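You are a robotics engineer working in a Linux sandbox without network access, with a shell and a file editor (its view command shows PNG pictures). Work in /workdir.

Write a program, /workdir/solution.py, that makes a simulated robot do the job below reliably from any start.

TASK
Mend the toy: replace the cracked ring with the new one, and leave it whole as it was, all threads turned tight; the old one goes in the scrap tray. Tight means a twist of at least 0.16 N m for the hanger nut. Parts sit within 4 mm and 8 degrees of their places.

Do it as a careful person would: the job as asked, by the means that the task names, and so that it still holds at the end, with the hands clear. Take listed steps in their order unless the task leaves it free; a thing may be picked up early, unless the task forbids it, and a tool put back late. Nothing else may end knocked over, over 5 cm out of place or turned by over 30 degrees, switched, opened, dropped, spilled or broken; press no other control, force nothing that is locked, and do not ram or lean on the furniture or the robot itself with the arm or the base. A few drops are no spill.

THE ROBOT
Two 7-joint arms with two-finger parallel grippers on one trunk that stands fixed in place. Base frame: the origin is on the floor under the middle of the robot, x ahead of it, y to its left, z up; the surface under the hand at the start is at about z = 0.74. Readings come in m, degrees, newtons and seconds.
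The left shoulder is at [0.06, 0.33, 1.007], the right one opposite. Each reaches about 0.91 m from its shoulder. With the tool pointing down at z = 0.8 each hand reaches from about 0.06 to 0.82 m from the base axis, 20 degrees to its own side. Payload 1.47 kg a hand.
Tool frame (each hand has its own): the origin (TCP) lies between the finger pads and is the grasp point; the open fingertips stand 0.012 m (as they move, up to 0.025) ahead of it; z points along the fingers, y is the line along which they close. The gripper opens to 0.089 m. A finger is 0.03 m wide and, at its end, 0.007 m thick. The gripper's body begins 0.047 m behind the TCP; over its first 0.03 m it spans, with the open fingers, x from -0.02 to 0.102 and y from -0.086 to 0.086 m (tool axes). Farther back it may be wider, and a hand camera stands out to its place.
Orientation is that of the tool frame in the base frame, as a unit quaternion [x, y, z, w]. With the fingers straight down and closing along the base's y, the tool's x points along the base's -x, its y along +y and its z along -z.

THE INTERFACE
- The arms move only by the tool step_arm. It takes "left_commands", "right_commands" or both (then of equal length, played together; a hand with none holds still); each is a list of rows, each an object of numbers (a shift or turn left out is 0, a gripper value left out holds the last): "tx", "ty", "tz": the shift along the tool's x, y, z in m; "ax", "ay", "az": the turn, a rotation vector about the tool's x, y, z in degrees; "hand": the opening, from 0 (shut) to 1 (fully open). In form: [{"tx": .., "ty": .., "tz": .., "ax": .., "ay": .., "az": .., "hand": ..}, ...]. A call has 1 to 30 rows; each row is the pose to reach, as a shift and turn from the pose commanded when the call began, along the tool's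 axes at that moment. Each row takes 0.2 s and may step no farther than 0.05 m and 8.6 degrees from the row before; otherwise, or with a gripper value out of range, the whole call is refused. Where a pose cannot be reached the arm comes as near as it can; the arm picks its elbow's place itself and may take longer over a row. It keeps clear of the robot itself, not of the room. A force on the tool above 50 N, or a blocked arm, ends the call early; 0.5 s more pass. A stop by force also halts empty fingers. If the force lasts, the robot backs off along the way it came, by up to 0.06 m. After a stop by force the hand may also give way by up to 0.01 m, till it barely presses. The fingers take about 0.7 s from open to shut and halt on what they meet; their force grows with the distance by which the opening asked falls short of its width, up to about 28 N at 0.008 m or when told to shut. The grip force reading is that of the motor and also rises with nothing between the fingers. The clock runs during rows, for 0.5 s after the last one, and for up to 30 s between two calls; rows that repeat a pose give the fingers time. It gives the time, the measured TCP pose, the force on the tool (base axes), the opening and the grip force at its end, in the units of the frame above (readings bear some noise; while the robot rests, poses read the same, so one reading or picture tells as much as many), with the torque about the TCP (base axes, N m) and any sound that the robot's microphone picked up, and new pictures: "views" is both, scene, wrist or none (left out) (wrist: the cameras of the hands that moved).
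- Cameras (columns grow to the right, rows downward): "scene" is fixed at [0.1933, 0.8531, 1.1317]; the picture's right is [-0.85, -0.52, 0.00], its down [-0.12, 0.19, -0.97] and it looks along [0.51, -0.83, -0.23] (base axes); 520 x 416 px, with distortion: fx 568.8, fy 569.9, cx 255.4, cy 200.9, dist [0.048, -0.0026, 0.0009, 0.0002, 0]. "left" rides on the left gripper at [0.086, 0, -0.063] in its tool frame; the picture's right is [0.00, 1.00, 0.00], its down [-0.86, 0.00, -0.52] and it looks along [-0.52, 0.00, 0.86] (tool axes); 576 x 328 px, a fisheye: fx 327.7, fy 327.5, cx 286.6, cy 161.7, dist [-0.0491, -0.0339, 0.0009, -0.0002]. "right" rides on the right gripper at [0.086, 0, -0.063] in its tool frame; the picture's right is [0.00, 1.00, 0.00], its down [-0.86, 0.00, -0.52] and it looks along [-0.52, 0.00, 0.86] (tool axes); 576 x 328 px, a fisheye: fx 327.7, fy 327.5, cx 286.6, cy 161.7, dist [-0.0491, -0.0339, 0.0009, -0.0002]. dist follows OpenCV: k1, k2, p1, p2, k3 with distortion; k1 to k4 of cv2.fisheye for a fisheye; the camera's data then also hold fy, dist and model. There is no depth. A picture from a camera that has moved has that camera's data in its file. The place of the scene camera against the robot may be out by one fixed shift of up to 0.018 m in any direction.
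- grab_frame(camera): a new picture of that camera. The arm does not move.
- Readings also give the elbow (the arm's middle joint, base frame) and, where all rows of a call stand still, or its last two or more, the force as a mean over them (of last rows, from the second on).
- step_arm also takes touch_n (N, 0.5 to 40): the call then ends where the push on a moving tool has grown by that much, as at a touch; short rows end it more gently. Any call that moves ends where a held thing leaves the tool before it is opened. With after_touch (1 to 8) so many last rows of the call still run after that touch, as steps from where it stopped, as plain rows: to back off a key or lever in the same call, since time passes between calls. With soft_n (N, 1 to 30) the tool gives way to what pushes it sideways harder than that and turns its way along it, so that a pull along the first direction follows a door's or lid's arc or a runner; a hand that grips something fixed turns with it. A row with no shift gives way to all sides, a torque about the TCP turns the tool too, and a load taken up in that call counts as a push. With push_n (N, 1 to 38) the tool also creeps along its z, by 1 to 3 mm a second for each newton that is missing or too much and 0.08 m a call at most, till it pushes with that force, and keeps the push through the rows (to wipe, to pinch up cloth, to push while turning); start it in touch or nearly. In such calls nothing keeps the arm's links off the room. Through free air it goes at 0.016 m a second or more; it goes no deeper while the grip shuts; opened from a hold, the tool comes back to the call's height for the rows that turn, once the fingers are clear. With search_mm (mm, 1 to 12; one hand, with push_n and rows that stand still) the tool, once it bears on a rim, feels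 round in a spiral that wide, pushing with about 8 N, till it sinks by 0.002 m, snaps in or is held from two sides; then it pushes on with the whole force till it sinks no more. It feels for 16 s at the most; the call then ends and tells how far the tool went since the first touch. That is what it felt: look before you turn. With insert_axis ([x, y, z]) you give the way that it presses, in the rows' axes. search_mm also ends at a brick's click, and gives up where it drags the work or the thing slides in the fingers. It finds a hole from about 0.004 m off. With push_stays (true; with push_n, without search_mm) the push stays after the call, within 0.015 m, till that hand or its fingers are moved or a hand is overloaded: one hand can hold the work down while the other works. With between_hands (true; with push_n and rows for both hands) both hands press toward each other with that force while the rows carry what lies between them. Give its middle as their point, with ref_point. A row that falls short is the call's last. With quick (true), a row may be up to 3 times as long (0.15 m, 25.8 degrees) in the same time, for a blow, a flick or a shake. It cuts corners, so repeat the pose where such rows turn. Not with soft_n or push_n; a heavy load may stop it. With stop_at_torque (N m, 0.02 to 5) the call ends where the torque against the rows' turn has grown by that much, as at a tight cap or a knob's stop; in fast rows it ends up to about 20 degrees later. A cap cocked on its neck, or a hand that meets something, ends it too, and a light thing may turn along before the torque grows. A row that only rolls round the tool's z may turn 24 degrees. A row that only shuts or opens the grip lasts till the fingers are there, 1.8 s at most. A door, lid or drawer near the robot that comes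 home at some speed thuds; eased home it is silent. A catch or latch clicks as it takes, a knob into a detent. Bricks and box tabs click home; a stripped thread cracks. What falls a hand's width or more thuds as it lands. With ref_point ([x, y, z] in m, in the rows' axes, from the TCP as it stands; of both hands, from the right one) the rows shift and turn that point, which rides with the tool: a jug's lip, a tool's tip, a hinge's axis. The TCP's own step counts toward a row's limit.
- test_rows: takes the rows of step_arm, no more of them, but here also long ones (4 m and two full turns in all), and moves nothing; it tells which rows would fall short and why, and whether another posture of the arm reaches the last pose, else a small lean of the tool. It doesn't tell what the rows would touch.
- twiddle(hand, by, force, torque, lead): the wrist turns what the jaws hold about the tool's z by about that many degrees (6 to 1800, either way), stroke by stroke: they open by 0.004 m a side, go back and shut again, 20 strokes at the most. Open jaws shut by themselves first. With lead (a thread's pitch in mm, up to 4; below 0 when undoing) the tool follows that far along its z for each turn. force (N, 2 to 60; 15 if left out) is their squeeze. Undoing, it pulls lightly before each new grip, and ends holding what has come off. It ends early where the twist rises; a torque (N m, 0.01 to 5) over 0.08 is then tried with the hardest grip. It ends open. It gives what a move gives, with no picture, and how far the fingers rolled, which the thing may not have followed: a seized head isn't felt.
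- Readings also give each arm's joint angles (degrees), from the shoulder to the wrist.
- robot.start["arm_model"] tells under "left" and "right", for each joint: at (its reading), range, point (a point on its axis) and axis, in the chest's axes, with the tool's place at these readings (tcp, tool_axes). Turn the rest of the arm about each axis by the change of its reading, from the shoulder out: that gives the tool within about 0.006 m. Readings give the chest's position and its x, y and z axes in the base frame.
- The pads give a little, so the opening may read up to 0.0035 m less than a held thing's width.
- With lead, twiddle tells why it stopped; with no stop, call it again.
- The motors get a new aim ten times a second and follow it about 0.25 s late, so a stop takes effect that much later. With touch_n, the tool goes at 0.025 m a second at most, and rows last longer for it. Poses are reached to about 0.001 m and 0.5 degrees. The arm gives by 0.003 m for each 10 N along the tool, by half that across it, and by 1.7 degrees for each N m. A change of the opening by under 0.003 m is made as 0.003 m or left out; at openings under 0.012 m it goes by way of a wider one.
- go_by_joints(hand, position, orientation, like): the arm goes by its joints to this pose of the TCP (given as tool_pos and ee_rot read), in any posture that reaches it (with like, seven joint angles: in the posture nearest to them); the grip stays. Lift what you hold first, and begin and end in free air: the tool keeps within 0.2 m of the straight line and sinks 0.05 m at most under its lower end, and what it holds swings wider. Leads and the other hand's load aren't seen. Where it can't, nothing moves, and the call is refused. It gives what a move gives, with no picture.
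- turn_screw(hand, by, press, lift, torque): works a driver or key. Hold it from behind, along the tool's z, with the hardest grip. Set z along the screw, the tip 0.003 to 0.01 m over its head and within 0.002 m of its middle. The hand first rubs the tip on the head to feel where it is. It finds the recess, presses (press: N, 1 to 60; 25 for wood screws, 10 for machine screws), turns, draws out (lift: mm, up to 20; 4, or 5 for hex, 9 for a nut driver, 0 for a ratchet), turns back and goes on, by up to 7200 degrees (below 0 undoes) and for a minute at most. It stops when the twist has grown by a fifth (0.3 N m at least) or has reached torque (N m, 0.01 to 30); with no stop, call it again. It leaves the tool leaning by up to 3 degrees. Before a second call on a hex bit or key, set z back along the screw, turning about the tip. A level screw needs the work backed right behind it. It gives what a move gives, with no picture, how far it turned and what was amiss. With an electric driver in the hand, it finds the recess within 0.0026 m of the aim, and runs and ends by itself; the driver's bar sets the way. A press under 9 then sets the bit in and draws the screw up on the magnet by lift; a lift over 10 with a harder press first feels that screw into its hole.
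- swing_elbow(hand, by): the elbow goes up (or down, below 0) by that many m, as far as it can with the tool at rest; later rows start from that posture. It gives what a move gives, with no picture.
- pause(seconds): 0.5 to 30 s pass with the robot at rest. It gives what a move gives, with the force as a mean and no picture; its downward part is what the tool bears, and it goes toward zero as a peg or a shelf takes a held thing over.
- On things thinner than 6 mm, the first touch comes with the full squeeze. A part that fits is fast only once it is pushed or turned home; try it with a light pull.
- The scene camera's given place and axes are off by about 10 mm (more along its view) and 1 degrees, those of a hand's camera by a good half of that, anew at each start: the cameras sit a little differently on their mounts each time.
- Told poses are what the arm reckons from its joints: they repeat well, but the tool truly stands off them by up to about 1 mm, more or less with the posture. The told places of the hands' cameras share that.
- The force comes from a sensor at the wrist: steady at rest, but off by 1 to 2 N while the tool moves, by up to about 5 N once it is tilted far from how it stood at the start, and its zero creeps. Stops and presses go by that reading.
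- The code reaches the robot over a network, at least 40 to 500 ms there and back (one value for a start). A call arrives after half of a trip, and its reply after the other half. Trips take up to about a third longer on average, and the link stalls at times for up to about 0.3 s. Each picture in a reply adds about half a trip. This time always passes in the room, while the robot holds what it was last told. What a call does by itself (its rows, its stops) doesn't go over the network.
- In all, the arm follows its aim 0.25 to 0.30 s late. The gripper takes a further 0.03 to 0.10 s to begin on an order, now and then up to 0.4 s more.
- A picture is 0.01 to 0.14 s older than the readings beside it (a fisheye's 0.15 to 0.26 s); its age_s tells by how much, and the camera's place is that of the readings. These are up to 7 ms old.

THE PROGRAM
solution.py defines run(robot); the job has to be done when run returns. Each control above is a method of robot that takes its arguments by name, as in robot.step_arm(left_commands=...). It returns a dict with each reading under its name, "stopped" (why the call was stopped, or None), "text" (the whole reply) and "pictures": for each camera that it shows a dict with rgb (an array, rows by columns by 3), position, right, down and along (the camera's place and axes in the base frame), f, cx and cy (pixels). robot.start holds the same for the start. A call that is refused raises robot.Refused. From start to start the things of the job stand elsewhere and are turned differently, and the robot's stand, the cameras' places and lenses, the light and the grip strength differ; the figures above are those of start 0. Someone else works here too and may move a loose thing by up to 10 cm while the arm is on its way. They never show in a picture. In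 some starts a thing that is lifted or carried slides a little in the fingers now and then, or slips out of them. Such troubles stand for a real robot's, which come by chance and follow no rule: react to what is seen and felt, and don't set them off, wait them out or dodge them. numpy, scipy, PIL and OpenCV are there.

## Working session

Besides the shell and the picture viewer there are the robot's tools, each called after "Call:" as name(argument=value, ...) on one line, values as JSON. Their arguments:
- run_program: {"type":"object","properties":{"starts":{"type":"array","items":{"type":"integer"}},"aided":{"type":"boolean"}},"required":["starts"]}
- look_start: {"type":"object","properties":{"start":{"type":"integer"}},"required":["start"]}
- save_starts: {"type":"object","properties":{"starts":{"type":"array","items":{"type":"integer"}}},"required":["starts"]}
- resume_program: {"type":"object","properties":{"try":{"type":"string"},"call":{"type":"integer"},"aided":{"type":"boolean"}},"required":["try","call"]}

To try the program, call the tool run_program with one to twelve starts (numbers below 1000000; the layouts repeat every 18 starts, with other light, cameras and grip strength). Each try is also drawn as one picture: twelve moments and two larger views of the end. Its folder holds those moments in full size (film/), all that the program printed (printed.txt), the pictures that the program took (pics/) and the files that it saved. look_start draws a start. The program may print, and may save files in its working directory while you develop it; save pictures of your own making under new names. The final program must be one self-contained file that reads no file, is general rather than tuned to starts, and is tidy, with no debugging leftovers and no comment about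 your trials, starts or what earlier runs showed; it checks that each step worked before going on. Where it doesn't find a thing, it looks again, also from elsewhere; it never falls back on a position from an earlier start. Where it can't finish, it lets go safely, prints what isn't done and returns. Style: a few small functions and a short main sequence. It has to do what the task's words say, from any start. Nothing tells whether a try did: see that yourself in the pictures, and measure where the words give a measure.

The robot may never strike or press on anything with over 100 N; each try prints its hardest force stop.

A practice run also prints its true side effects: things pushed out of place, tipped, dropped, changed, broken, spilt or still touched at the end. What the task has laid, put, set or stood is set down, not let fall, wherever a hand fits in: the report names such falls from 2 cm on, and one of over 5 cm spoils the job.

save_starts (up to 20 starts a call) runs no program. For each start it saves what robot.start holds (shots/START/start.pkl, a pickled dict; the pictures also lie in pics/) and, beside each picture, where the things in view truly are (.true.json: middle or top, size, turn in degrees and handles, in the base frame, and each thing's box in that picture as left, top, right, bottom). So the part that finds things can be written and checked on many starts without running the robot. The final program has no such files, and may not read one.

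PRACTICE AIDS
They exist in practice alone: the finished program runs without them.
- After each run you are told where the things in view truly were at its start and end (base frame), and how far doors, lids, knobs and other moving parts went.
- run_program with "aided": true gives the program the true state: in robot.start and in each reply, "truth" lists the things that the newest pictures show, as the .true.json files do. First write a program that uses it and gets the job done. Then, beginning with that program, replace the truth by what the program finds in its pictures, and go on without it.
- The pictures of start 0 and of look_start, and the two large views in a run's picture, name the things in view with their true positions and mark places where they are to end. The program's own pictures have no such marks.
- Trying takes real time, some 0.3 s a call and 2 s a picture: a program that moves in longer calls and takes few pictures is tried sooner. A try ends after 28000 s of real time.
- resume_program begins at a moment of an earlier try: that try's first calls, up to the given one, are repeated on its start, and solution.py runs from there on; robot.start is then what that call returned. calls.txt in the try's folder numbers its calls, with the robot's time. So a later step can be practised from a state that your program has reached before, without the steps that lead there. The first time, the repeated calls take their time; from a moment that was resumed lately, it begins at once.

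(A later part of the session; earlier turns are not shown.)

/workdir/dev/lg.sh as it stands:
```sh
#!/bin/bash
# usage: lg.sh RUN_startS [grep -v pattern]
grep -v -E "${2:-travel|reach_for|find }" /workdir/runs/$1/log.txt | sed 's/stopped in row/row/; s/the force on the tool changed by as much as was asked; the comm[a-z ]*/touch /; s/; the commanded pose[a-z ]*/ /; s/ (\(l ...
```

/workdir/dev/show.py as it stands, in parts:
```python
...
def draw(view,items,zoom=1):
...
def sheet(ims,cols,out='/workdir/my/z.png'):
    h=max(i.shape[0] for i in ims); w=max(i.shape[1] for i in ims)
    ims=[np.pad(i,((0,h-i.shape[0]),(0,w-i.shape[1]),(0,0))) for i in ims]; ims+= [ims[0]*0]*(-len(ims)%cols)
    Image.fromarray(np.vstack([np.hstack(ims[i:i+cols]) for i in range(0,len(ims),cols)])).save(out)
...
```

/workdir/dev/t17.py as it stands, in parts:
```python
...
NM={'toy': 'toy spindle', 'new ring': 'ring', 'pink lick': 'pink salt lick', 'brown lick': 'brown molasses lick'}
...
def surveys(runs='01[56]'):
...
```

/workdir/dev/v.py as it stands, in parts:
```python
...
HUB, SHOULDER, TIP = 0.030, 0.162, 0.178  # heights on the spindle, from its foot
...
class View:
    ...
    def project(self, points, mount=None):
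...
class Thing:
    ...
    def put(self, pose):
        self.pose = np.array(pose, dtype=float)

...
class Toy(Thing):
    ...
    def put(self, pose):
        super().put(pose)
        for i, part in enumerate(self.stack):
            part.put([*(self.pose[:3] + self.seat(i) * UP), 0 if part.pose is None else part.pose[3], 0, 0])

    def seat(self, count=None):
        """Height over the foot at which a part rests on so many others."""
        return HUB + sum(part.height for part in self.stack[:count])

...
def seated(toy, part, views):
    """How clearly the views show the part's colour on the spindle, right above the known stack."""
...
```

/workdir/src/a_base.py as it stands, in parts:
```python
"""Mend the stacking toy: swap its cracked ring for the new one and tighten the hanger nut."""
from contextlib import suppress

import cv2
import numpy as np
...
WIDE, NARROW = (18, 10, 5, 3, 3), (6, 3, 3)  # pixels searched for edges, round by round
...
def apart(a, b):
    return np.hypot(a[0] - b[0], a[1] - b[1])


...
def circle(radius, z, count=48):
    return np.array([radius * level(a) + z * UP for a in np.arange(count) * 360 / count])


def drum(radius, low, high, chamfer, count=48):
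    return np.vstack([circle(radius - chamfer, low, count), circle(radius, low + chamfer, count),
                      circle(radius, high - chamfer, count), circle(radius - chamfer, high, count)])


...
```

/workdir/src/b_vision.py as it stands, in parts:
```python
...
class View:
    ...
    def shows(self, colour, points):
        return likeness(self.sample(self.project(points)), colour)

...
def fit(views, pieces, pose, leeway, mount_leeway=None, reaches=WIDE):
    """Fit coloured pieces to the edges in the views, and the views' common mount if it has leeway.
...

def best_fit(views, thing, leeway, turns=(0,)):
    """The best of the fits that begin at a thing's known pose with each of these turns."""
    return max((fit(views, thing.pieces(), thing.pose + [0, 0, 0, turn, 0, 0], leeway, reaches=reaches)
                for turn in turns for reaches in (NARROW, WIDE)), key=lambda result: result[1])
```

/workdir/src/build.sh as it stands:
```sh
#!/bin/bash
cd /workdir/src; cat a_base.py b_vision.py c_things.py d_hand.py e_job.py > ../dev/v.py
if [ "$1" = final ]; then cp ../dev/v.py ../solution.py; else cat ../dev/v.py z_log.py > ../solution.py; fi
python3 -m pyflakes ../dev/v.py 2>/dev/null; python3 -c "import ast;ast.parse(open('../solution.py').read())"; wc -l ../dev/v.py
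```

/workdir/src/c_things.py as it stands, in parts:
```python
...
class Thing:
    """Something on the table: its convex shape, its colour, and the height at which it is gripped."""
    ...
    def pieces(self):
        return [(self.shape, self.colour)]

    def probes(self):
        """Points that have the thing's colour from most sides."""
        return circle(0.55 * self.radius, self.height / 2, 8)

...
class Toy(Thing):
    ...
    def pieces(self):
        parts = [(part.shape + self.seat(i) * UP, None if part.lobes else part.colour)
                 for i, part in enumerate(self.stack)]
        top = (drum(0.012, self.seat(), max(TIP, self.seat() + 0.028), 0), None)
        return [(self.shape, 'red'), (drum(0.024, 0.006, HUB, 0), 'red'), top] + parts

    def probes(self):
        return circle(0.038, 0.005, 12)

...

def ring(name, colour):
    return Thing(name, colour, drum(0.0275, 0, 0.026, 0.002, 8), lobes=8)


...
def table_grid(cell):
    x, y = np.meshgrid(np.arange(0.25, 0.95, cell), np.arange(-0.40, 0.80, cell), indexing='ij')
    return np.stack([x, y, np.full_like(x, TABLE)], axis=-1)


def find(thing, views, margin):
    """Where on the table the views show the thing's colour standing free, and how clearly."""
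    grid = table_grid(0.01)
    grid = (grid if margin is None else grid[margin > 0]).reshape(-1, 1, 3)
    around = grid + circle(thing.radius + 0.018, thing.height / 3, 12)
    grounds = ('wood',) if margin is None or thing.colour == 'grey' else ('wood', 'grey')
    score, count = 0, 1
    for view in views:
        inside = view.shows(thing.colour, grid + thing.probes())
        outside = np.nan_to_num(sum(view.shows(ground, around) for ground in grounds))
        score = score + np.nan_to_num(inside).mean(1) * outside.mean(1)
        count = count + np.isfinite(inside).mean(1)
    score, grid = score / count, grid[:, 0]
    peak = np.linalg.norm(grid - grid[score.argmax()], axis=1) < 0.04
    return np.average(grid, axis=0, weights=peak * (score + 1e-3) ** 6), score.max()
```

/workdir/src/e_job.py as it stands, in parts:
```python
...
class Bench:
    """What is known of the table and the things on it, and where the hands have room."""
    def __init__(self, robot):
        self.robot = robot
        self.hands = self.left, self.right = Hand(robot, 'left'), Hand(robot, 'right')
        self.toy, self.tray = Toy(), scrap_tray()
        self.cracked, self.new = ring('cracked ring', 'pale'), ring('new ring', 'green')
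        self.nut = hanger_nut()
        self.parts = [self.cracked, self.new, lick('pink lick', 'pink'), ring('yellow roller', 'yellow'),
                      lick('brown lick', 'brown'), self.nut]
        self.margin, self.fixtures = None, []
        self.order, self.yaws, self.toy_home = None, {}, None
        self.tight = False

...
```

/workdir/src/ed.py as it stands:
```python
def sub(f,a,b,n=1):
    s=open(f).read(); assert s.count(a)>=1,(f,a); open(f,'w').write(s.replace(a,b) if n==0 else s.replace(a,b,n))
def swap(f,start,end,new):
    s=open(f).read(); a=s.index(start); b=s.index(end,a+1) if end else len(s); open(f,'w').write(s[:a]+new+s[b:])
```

```bash
cd /workdir/dev && ./lg.sh 016_start47 | sed -n '/tighten_nut/,$p' | grep -v "locate\|stack" | cut -c1-200 | head -50; cat e9.py | tail -40
```

```text
 379 852.4 tighten_nut
 379 852.4 hold_foot
 382 858.8 * go_by_joints left [0.4399, 0.3906, 1.0794] [0.8, 0.7, -0.1] 0.0889 
 397 890.1 * step_arm right row 4: touch [0.4423, 0.1141, 0.7733] [2.1, 0.1, 1.7] 0.064 
 398 894.3 * step_arm right [0.4429, 0.1177, 0.773] [-1.1, -2.5, 21.9] 0.0623 
 398 894.3 start_nut
 398 894.3 pick left 90 hanger nut
 409 916.0 bring_over_tip left -42.57 90
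 414 922.4 hold hanger nut [0.5, -1.0, -28.1] tilt [2.7, 1.9] w 0.0437 0.62 err [-0.9, -1.4, -1.2] yaw 2 ty -11.0 tilt 0
 416 924.0 hold hanger nut [0.3, -1.0, -27.8] tilt [2.9, 2.1] w 0.0437 0.63 err [-0.9, -1.4, 0.0] yaw 2 ty -11.0 tilt 1
 416 924.0 TROUBLE bring_over_tip the hanger nut has shifted in the fingers support [0.62, 0.63, 0.63, 0.63] [[8.0, -2.0, 19.0, 121.0, 1.0, 61.0, 164.0], [24.0, 36.0, 34.0, 118.0, -107.0, 43
 416 924.0 survey
 418 928.9 release_foot
 419 930.2 * step_arm right row 5: the held thing left the tool [0.4426, 0.1138, 0.7777] [2.0, 0.3, 1.5] 0.0644 
 428 941.8 mend
 428 941.8 park left
 428 941.8 set_down left [0.45, 0.32, 0.74] -36.47
 431 950.0 * step_arm left row 9: touch [0.4507, 0.321, 0.7674] [1.1, 0.6, 0.4] 0.0437 
 433 955.6 make_room
 433 955.6 tighten_nut
 433 955.6 hold_foot
 450 991.1 * step_arm right row 4: touch [0.4425, 0.1155, 0.773] [1.6, 0.5, 1.7] 0.064 
 451 995.2 * step_arm right [0.4464, 0.1194, 0.7719] [2.2, -1.4, 20.7] 0.0665 
 451 995.2 ~ toy spindle ([0.464, 0.119, 0.829], -99.0, 0) -> ([0.469, 0.127, 0.829], -99.0, 0)
 451 995.2 start_nut
 451 995.2 pick left 90 hanger nut
 453 998.2 * step_arm left row 1: the held thing left the tool [0.4261, 0.3376, 1.0002] [0.8, 0.9, 0.4] 0.0889 
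 455 1000.6 * step_arm left row 2: the held thing left the tool [0.4488, 0.3203, 1.0002] [0.7, 1.0, 0.2] 0.0889 
 455 1000.6 survey
 456 1002.6 * step_arm left row 2: the held thing left the tool [0.4487, 0.3202, 1.0003] [0.6, 0.9, 0.1] 0.0889 
 457 1003.5 * step_arm left row 2: the held thing left the tool [0.4453, 0.3461, 1.0302] [0.8, 0.9, 0.3] 0.0889 
 458 1005.1 * go_by_joints left [0.4396, 0.3901, 1.0803] [0.7, 0.8, 0.1] 0.0889 
 458 1005.1 release_foot
 459 1006.2 * step_arm right row 4: the held thing left the tool [0.4427, 0.1152, 0.7736] [1.9, 0.6, 1.0] 0.0644 
 468 1017.7 mend
 468 1017.7 make_room
 468 1017.7 tighten_nut
 468 1017.7 hold_foot
 483 1050.2 * step_arm right row 4: touch [0.4451, 0.1201, 0.773] [1.7, 0.1, 1.5] 0.064 
 484 1054.3 * step_arm right [0.4491, 0.1232, 0.7729] [3.4, 0.5, 17.9] 0.0637 
 484 1054.3 ~ toy spindle ([0.469, 0.127, 0.829], -99.0, 0) -> ([0.472, 0.131, 0.829], -99.0, 0)
 484 1054.3 start_nut
 484 1054.3 pick left 90 hanger nut
 485 1056.4 * step_arm left row 2: the held thing left the tool [0.4337, 0.3719, 1.0508] [0.9, 1.0, 0.1] 0.0889 
 485 1056.4 survey
 487 1058.9 release_foot
 488 1060.1 * step_arm right row 4: the held thing left the tool [0.4447, 0.1198, 0.7733] [2.2, 0.2, 1.2] 0.0637 
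 493 1070.8 * go_by_joints right [0.4397, -0.2699, 1.0795] [0.2, 0.3, 0.6] 0.0889 
 498 1073.0 mend
 498 1073.0 make_room
def tell(robot, *names):
    T = {t['name']: t for t in robot.grab_frame(camera='scene')['truth']}
    print('      ', [(n[:5], T[n]['centre'], T[n]['yaw'], T[n]['tilt']) for n in names if n in T])
def run(robot):
    L = Hand(robot, 'left')
    L.heading = np.degrees(np.arctan2(-L.axes[1,0], -L.axes[0,0]))
    c = L.pos*[1,1,0]
    L.move(c+[0,0,0.965], step=0.01)
    for off in ([0.001,0,0], [0,0.002,0], [-0.002,-0.002,0], [0.0025,-0.001,0]):
        L.move(c+off+[0,0,0.955]); L.move(c+off+[0,0,0.925], step=0.0015, touch_n=3); L.show(f'touch {off}')
        r = L.take(robot.step_arm(left_commands=[{}]*5, push_n=8, search_mm=4)); L.show('search'); print(r['stopped'], '|', r['text'].split('chest axes')[1].split('\n',1)[1:], r['right_contact_force'])
        tell(robot, 'toy spindle', 'hanger nut')
        L.cmd = L.pos.copy()
        L.move(L.pos*[1,1,0]+[0,0,0.96], step=0.003); L.show('lifted')
```

```bash
cd /workdir/src && cp -r ../src ../src_bak1 && cat > p.py <<'E'
from ed import *
swap('b_vision.py','def best_fit(',None,'''def best_fit(views, thing, leeway, turns=(0,), shifts=1):
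    """The best of the fits that begin at or near a thing's known pose, with each of these turns."""
    best = (thing.pose, 0)
    for shift in [np.zeros(3), *circle(0.006, 0, 5)][:shifts]:
        for turn, reaches in product(turns, (NARROW, WIDE)):
            pose, support = fit(views, thing.pieces(), thing.pose + [*shift, turn, 0, 0], leeway, reaches=reaches)
            if support > best[1]:
                best = (pose, support)
        if best[1] > 0.6:
            break
    return best


''')
sub('a_base.py','from contextlib import suppress\n','from contextlib import suppress\nfrom itertools import product\n')
swap('c_things.py','def find(',None,'''def place_on_table(thing, views, leeway, any_turn, shifts=1):
    """The upright pose near the known one that the views bear out best, and how well they do."""
    period = 360 / thing.lobes if thing.lobes else 0
    turns = np.arange(4) * period / 4 if any_turn and period else [0]
    return best_fit(views, thing, [leeway, leeway, 0, period / (3 if any_turn else 30), 0, 0], turns, shifts)


def find(thing, views):
    """Try the thing's shape at the likeliest patches of its colour; return the best pose and its support."""
    grid = table_grid(0.01).reshape(-1, 1, 3)
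    within, around = grid + thing.probes(), grid + circle(thing.radius + 0.018, thing.height / 3, 12)
    grounds = ('wood',) if thing.colour == 'grey' else ('wood', 'grey', 'paper')

    def share(colours, points):
        return np.array([np.nan_to_num(sum(view.shows(c, points) for c in colours)).mean(1) for view in views])

    inside, bare = share([thing.colour], within), share(['wood'], within)
    score = np.sum(inside ** 2 * share(grounds, around), 0) / (1 + np.sum(inside + 2 * bare, 0))
    best, trial, grid = (None, 0), copy(thing), grid[:, 0]
    for _ in range(4):
        peak = score.argmax()
        distance = np.linalg.norm(grid - grid[peak], axis=1)
        trial.pose = np.append(np.average(grid, 0, (distance < 0.04) * (score + 1e-3) ** 6), [0, 0, 0])
        for i in np.argsort(-inside[:, peak])[:2]:
            best = max(best, place_on_table(trial, [views[i]], 0.02, True), key=lambda result: result[1])
        if best[1] > 0.7:
            break
        score = score * (distance > 0.05)
    return best


''')
sub('a_base.py','from itertools','from copy import copy\nfrom itertools')
sub('c_things.py','''def ring(name, colour):
    return Thing(name, colour, drum(0.0275, 0, 0.026, 0.002, 8), lobes=8)''','''def ring(name, colour, radius=0.0271, chamfer=0.003):
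    return Thing(name, colour, drum(radius, 0, 0.026, chamfer, 8), lobes=8)''')
sub('e_job.py',"ring('yellow roller', 'yellow'),","ring('yellow roller', 'yellow', 0.0275, 0.0025),")
E
python3 p.py && ./build.sh && cd ../dev && cat > t20.py <<'E'
from t17 import *
import time
for name,L,e,vs,truth,margin in surveys(sys.argv[1] if len(sys.argv)>1 else '01[56]'):
    b=Bench(R); out=[]; t0=time.time()
    stack=[p for p in b.parts if truth.get(NM.get(p.name,p.name),{}).get('foot_top_z',[0])[0]>0.755]
    for t in [b.toy,b.tray]+b.parts:
        tr=truth.get(NM.get(t.name,t.name))
        p,su=find(t,vs[:2])
        if t in stack or not tr: out.append(f'({t.name[:3]} {su:.2f})')
        else: out.append(f"{t.name[:3]} {su:.2f} {apart(p,tr['centre'])*1e3:.0f}")
    print(name[4:],e['n'],' | '.join(out),f'{time.time()-t0:.0f}s')
E
python3 t20.py
```

```text
1033 ../dev/v.py
start0 7 toy 0.93 14 | scr 0.67 14 | (cra 0.65) | new 0.77 10 | (pin 0.45) | (yel 0.33) | (bro 0.41) | (han 0.57) 8s
start0 323 toy 0.96 3 | scr 0.66 4 | cra 0.72 9 | (new 0.36) | (pin 0.46) | (yel 0.32) | bro 0.78 1 | han 0.79 2 7s
start0 425 toy 0.96 3 | scr 0.87 1 | cra 0.66 5 | (new 0.25) | (pin 0.69) | (yel 0.20) | (bro 0.49) | (han 0.50) 8s
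start0 494 toy 0.91 3 | scr 0.69 3 | cra 0.69 5 | (new 0.38) | (pin 0.36) | (yel 0.35) | (bro 0.46) | (han 0.54) 8s
start16 7 toy 0.71 1 | (scr 0.70) | (cra 0.57) | new 0.91 9 | (pin 0.40) | (yel 0.32) | (bro 0.32) | (han 0.80) 6s
start16 445 toy 0.75 2 | (scr 0.69) | cra 0.72 4 | (new 0.38) | (pin 0.35) | (yel 0.30) | (bro 0.25) | (han 0.83) 7s
start38 7 toy 0.97 7 | scr 0.80 20 | (cra 0.34) | new 0.93 8 | (pin 0.51) | (yel 0.37) | (bro 0.35) | (han 0.76) 6s
start38 318 toy 0.97 3 | scr 0.83 3 | cra 0.75 8 | (new 0.42) | (pin 0.35) | yel 0.79 1 | bro 0.85 1 | han 0.73 1 5s
start38 448 toy 0.97 3 | scr 0.83 3 | cra 0.76 5 | (new 0.41) | (pin 0.37) | (yel 0.37) | (bro 0.47) | (han 0.77) 6s
start41 7 toy 0.68 9 | scr 0.59 8 | (cra 0.46) | new 0.95 11 | (pin 0.55) | (yel 0.63) | (bro 0.46) | (han 0.56) 8s
start41 363 toy 0.85 2 | scr 0.65 1 | cra 0.77 1 | (new 0.47) | (pin 0.52) | (yel 0.51) | (bro 0.39) | han 0.79 2 7s
start41 420 toy 0.82 2 | scr 0.70 2 | cra 0.79 1 | (new 0.49) | (pin 0.55) | (yel 0.61) | (bro 0.49) | (han 0.57) 7s
start45 7 toy 0.86 2 | scr 0.87 5 | (cra 0.40) | new 0.95 3 | (pin 0.36) | (yel 0.32) | (bro 0.55) | (han 0.51) 6s
start45 391 toy 0.76 1 | scr 0.89 1 | cra 0.71 8 | (new 0.52) | (pin 0.35) | (yel 0.30) | (bro 0.54) | (han 0.59) 6s
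start47 7 toy 0.75 7 | scr 0.72 6 | (cra 0.56) | new 0.92 7 | (pin 0.36) | (yel 0.54) | (bro 0.33) | (han 0.43) 7s
start47 178 toy 0.82 4 | scr 0.74 3 | cra 0.77 3 | new 0.94 4 | pin 0.72 3 | yel 0.81 2 | bro 0.88 2 | han 0.83 3 4s
start47 263 toy 0.73 2 | scr 0.75 4 | cra 0.71 2 | (new 0.51) | pin 0.73 3 | yel 0.88 2 | bro 0.83 2 | han 0.83 3 5s
start47 426 toy 0.79 2 | scr 0.73 4 | cra 0.75 2 | (new 0.42) | (pin 0.37) | (yel 0.60) | (bro 0.36) | (han 0.43) 8s
start47 466 toy 0.74 3 | scr 0.74 3 | cra 0.76 2 | (new 0.40) | (pin 0.37) | (yel 0.58) | (bro 0.50) | han 0.84 3 6s
start47 496 toy 0.75 2 | scr 0.72 3 | cra 0.71 2 | (new 0.41) | (pin 0.51) | (yel 0.61) | (bro 0.33) | han 0.84 3 6s
start47 556 toy 0.74 2 | scr 0.76 3 | cra 0.75 2 | (new 0.40) | (pin 0.35) | (yel 0.58) | (bro 0.52) | (han 0.43) 7s
start48 7 toy 0.63 9 | (scr 0.65) | (cra 0.48) | new 0.96 16 | (pin 0.42) | (yel 0.36) | (bro 0.42) | (han 0.78) 8s
start48 425 toy 0.78 4 | (scr 0.68) | cra 0.72 8 | (new 0.37) | (pin 0.37) | (yel 0.37) | (bro 0.43) | (han 0.79) 7s
start53 7 toy 0.71 7 | scr 0.66 6 | (cra 0.33) | new 0.95 4 | (pin 0.39) | (yel 0.33) | (bro 0.40) | (han 0.51) 8s
start53 398 toy 0.78 0 | scr 0.67 3 | cra 0.73 8 | (new 0.26) | (pin 0.57) | (yel 0.29) | (bro 0.33) | (han 0.54) 7s
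```

```bash
cd /workdir/dev && cat > t21.py <<'E'
from t17 import *
ims=[]
want={('start16',7,'han'),('start38',448,'han'),('start0',425,'pin'),('start47',426,'yel'),('start0',7,'cra'),('start0',425,'cra')}
for name,L,e,vs,truth,margin in surveys():
    b=Bench(R)
    for t in b.parts:
        if (name[4:],e['n'],t.name[:3]) in want:
            p,su=find(t,vs[:2])
            k=np.argmax([fit([x],t.pieces(),p,[.001,.001,0,0,0,0],reaches=NARROW)[1] for x in vs[:2]])
            im=draw(vs[k],[(t.pieces(),p)],1); cv2.putText(im,f'{t.name} {su:.2f}',(5,20),0,0.7,(255,0,255),2)
            c=vs[k].project(p[:3]).astype(int); cv2.circle(im,tuple(c),35,(0,0,255),1); ims.append(im)
sheet(ims,3)
E
python3 t21.py
```

```text
(no output)
```

View /workdir/my/z.png

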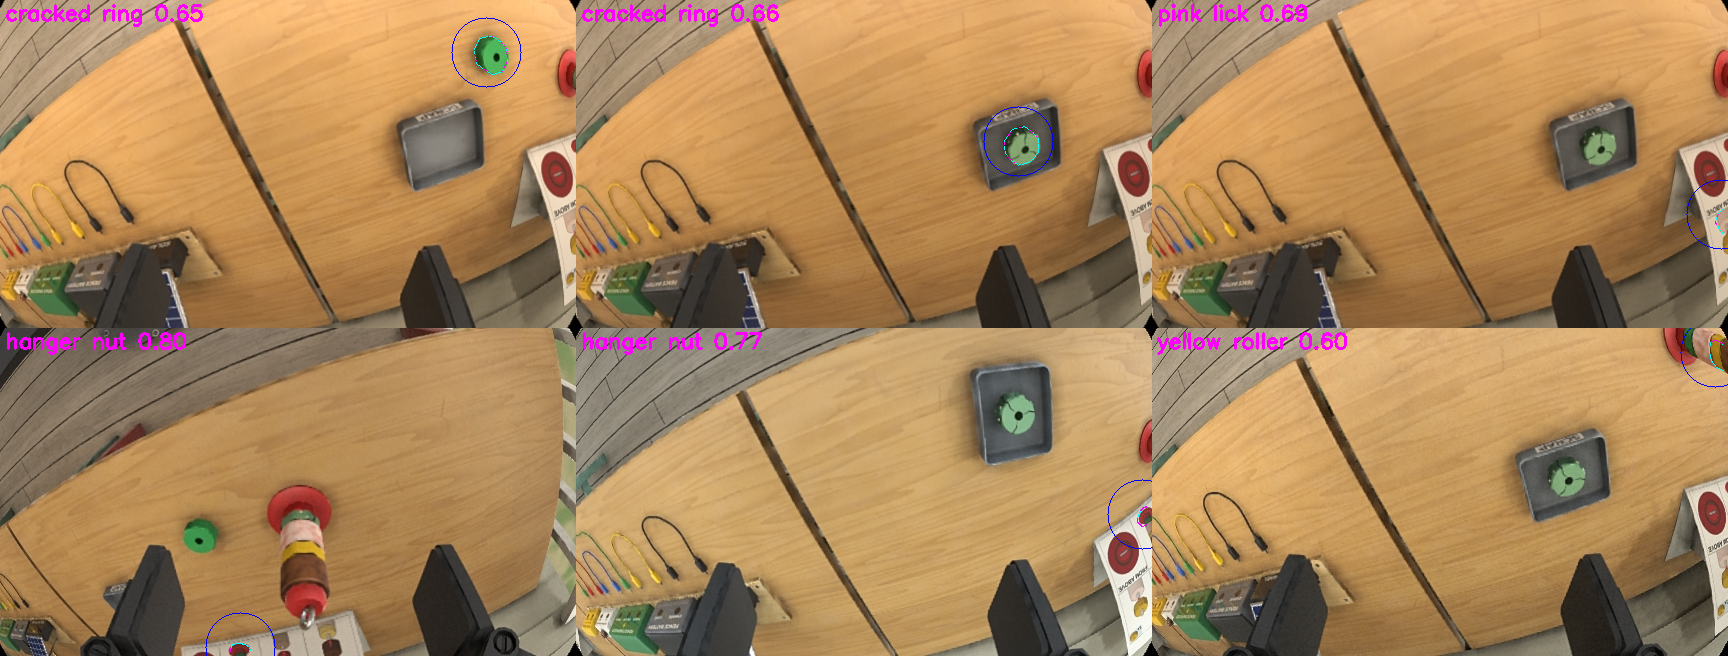

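```bash
cd /workdir/src && cat > p.py <<'E'
from ed import *
swap('c_things.py','def find(',None,'''def find(thing, views):
    """Try the thing's shape on the likeliest patches of its colour; return the best pose and its support."""
    grid = table_grid(0.01).reshape(-1, 1, 3)
    within, around = grid + thing.probes(), grid + circle(thing.radius + 0.018, thing.height / 3, 12)

    def share(colours, points):
        return np.array([np.nan_to_num(sum(view.shows(c, points) for c in colours)).mean(1) for view in views])

    inside, bare = share([thing.colour], within), share(['wood'], within)
    free = share({'wood', 'grey'} - {thing.colour}, around)
    score = np.sum(inside ** 2 * free, 0) / (1 + np.sum(inside + 2 * bare, 0))
    best, trial, grid = (None, 0), copy(thing), grid[:, 0]
    while best[1] < 0.7 and score.max() > 0.12:
        peak = score.argmax()
        distance = np.linalg.norm(grid - grid[peak], axis=1)
        trial.pose = np.append(np.average(grid, 0, (distance < 0.04) * score ** 6), [0, 0, 0])
        for i in np.argsort(-inside[:, peak])[:2]:
            best = max(best, place_on_table(trial, [views[i]], 0.02, True), key=lambda result: result[1])
        score[distance < 0.05] = 0
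    return best


''')
E
python3 p.py && ./build.sh && cd ../dev && python3 t20.py
```

```text
1031 ../dev/v.py
start0 7 toy 0.93 14 | scr 0.67 14 | (cra 0.00) | new 0.77 10 | (pin 0.45) | (yel 0.00) | (bro 0.00) | (han 0.57) 6s
start0 323 toy 0.96 3 | scr 0.65 4 | cra 0.69 5 | (new 0.00) | (pin 0.28) | (yel 0.31) | bro 0.79 1 | han 0.79 1 4s
start0 425 toy 0.96 3 | scr 0.86 1 | cra 0.66 5 | (new 0.00) | (pin 0.40) | (yel 0.00) | (bro 0.00) | (han 0.51) 7s
start0 494 toy 0.92 3 | scr 0.69 3 | cra 0.70 4 | (new 0.00) | (pin 0.31) | (yel 0.00) | (bro 0.00) | (han 0.53) 6s
start16 7 toy 0.70 1 | (scr 0.70) | (cra 0.00) | new 0.91 9 | (pin 0.37) | (yel 0.32) | (bro 0.25) | (han 0.80) 4s
start16 445 toy 0.76 2 | (scr 0.69) | cra 0.72 4 | (new 0.00) | (pin 0.35) | (yel 0.30) | (bro 0.21) | (han 0.82) 5s
start38 7 toy 0.97 7 | scr 0.80 20 | (cra 0.34) | new 0.93 8 | (pin 0.00) | (yel 0.00) | (bro 0.34) | (han 0.76) 4s
start38 318 toy 0.97 3 | scr 0.83 3 | cra 0.75 8 | (new 0.00) | (pin 0.39) | yel 0.80 1 | bro 0.85 1 | han 0.73 1 3s
start38 448 toy 0.97 3 | scr 0.83 3 | cra 0.76 5 | (new 0.00) | (pin 0.00) | (yel 0.00) | (bro 0.00) | (han 0.57) 4s
start41 7 toy 0.69 11 | scr 0.61 8 | (cra 0.00) | new 0.95 11 | (pin 0.54) | (yel 0.00) | (bro 0.46) | (han 0.43) 4s
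start41 363 toy 0.85 2 | scr 0.66 1 | cra 0.77 1 | (new 0.00) | (pin 0.00) | (yel 0.53) | (bro 0.39) | han 0.79 2 3s
start41 420 toy 0.82 2 | scr 0.70 2 | cra 0.79 1 | (new 0.00) | (pin 0.55) | (yel 0.00) | (bro 0.49) | (han 0.57) 4s
start45 7 toy 0.85 3 | scr 0.87 5 | (cra 0.00) | new 0.95 3 | (pin 0.38) | (yel 0.00) | (bro 0.00) | (han 0.89) 3s
start45 391 toy 0.76 1 | scr 0.89 1 | cra 0.71 8 | (new 0.00) | (pin 0.36) | (yel 0.28) | (bro 0.24) | (han 0.58) 3s
start47 7 toy 0.75 7 | scr 0.72 6 | (cra 0.00) | new 0.91 7 | (pin 0.36) | (yel 0.00) | (bro 0.00) | (han 0.44) 5s
start47 178 toy 0.82 4 | scr 0.74 4 | cra 0.76 3 | new 0.94 4 | pin 0.72 3 | yel 0.81 2 | bro 0.88 2 | han 0.84 3 3s
start47 263 toy 0.73 2 | scr 0.75 3 | cra 0.71 2 | (new 0.51) | pin 0.73 3 | yel 0.88 2 | bro 0.83 2 | han 0.83 3 4s
start47 426 toy 0.80 2 | scr 0.73 4 | cra 0.75 2 | (new 0.00) | (pin 0.37) | (yel 0.00) | (bro 0.00) | (han 0.43) 6s
start47 466 toy 0.74 3 | scr 0.74 3 | cra 0.76 2 | (new 0.00) | (pin 0.36) | (yel 0.00) | (bro 0.28) | han 0.85 3 3s
start47 496 toy 0.75 2 | scr 0.72 3 | cra 0.72 2 | (new 0.00) | (pin 0.37) | (yel 0.00) | (bro 0.00) | han 0.84 3 3s
start47 556 toy 0.74 2 | scr 0.76 3 | cra 0.74 2 | (new 0.00) | (pin 0.35) | (yel 0.00) | (bro 0.00) | (han 0.41) 4s
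start48 7 toy 0.63 9 | (scr 0.65) | (cra 0.00) | new 0.96 16 | (pin 0.48) | (yel 0.37) | (bro 0.32) | (han 0.76) 6s
start48 425 toy 0.78 4 | (scr 0.67) | cra 0.72 8 | (new 0.00) | (pin 0.36) | (yel 0.37) | (bro 0.34) | (han 0.38) 6s
start53 7 toy 0.71 7 | scr 0.66 6 | (cra 0.00) | new 0.95 4 | (pin 0.00) | (yel 0.00) | (bro 0.00) | (han 0.51) 6s
start53 398 toy 0.76 1 | scr 0.68 3 | cra 0.72 8 | (new 0.00) | (pin 0.00) | (yel 0.00) | (bro 0.00) | (han 0.53) 5s
```

```bash
cd /workdir/dev && cat > t22.py <<'E'
from t17 import *
for name,L,e,vs,truth,margin in surveys(sys.argv[1] if len(sys.argv)>1 else '01[56]'):
    if margin is None: continue
    b=Bench(R); out=[]
    stack=sorted([p for p in b.parts if truth.get(NM.get(p.name,p.name),{}).get('foot_top_z',[0])[0]>0.755],key=lambda p: truth[NM.get(p.name,p.name)]['centre'][2])
    p,su=find(b.toy,vs[:2]); b.toy.put(p); b.toy.put(fit(vs[:2],b.toy.pieces(),p,[.02,.02,0,0,0,0])[0])
    for part in stack+[None]:
        f=[q for q in b.parts if q is not part and q not in b.toy.stack and (b.toy.seat()>SHOULDER if q is b.nut else b.toy.seat()+q.height<TIP)]
        tr=[seated(b.toy,part,[x]) for x in vs] if part else []
        fa=[max([seated(b.toy,q,[x]) for q in f],default=0) for x in vs]
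        out.append(' '.join(f'{x*10:.0f}' for x in tr)+'/'+' '.join(f'{x*10:.0f}' for x in fa))
        if part: b.toy.stack.append(part)
    print(name[4:],e['n'],f"{apart(b.toy.pose,truth['toy spindle']['centre'])*1e3:.0f}",' | '.join(out))
E
python3 t22.py
```

```text
start0 323 0 10 0 7/0 0 0 | 8 0 8/0 0 0 | 10 0 8/0 0 0 | /0 0 0
start0 425 0 10 0 7/0 0 0 | 8 0 8/0 0 0 | 0 0 8/1 0 0 | 0 0 8/0 0 0 | 1 0 1/0 0 0 | /0 0 0
start0 494 1 10 0 7/0 0 0 | 8 0 8/0 0 0 | 10 0 8/0 0 0 | 9 0 9/0 0 0 | 10 0 8/0 0 0 | /0 0 0
start16 445 2 10 0 0/0 0 5 | 9 0 5/0 0 2 | 10 0 0/0 0 2 | 9 0 2/0 0 4 | 10 0 0/0 0 0 | /0 0 0
start38 318 1 10 0 9/0 0 1 | 10 0 8/0 0 0 | /0 0 0
start38 448 1 10 0 10/0 0 0 | 9 0 8/0 0 1 | 10 0 10/0 0 0 | 9 0 9/0 0 0 | 10 0 5/0 0 0 | /0 0 0
start41 363 2 10 10 8/0 0 1 | 9 7 4/0 1 5 | 10 10 9/0 0 0 | 9 0 9/0 0 0 | /0 0 1
start41 420 3 10 10 8/0 0 1 | 9 6 5/0 2 4 | 10 10 10/0 0 0 | 9 0 10/0 0 0 | 10 0 8/0 0 0 | /0 0 0
start45 391 1 10 0 8/0 0 2 | 9 0 6/0 0 0 | 10 0 10/0 0 0 | 8 0 6/0 0 0 | 10 0 9/0 0 0 | /0 0 0
start47 178 3 /0 0 2
start47 263 3 10 10 0/0 0 2 | /0 0 1
start47 426 3 10 10 0/0 0 1 | 9 7 0/0 1 1 | 10 10 1/0 0 0 | 9 0 1/0 0 0 | 1 0 0/0 0 0 | /0 0 0
start47 466 3 10 10 0/0 0 1 | 9 7 0/0 1 1 | 10 10 1/0 0 1 | 9 0 0/0 0 0 | /1 0 0
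start47 496 3 10 10 0/0 0 1 | 9 8 0/0 1 1 | 10 10 1/0 0 1 | 9 0 0/0 0 0 | /1 0 0
start47 556 3 10 10 0/0 0 2 | 9 8 0/0 1 1 | 10 10 0/0 0 1 | 9 0 1/0 0 0 | 10 0 0/0 0 0 | /0 0 0
start48 425 4 10 0 0/0 0 4 | 9 0 0/0 0 2 | 10 0 0/0 0 3 | 9 0 0/0 0 0 | 10 0 1/0 0 0 | /0 0 0
start53 398 2 10 0 4/0 0 1 | 9 0 7/0 0 2 | 10 0 5/0 0 0 | 8 0 7/0 0 0 | 10 0 3/0 0 0 | /0 0 0
```

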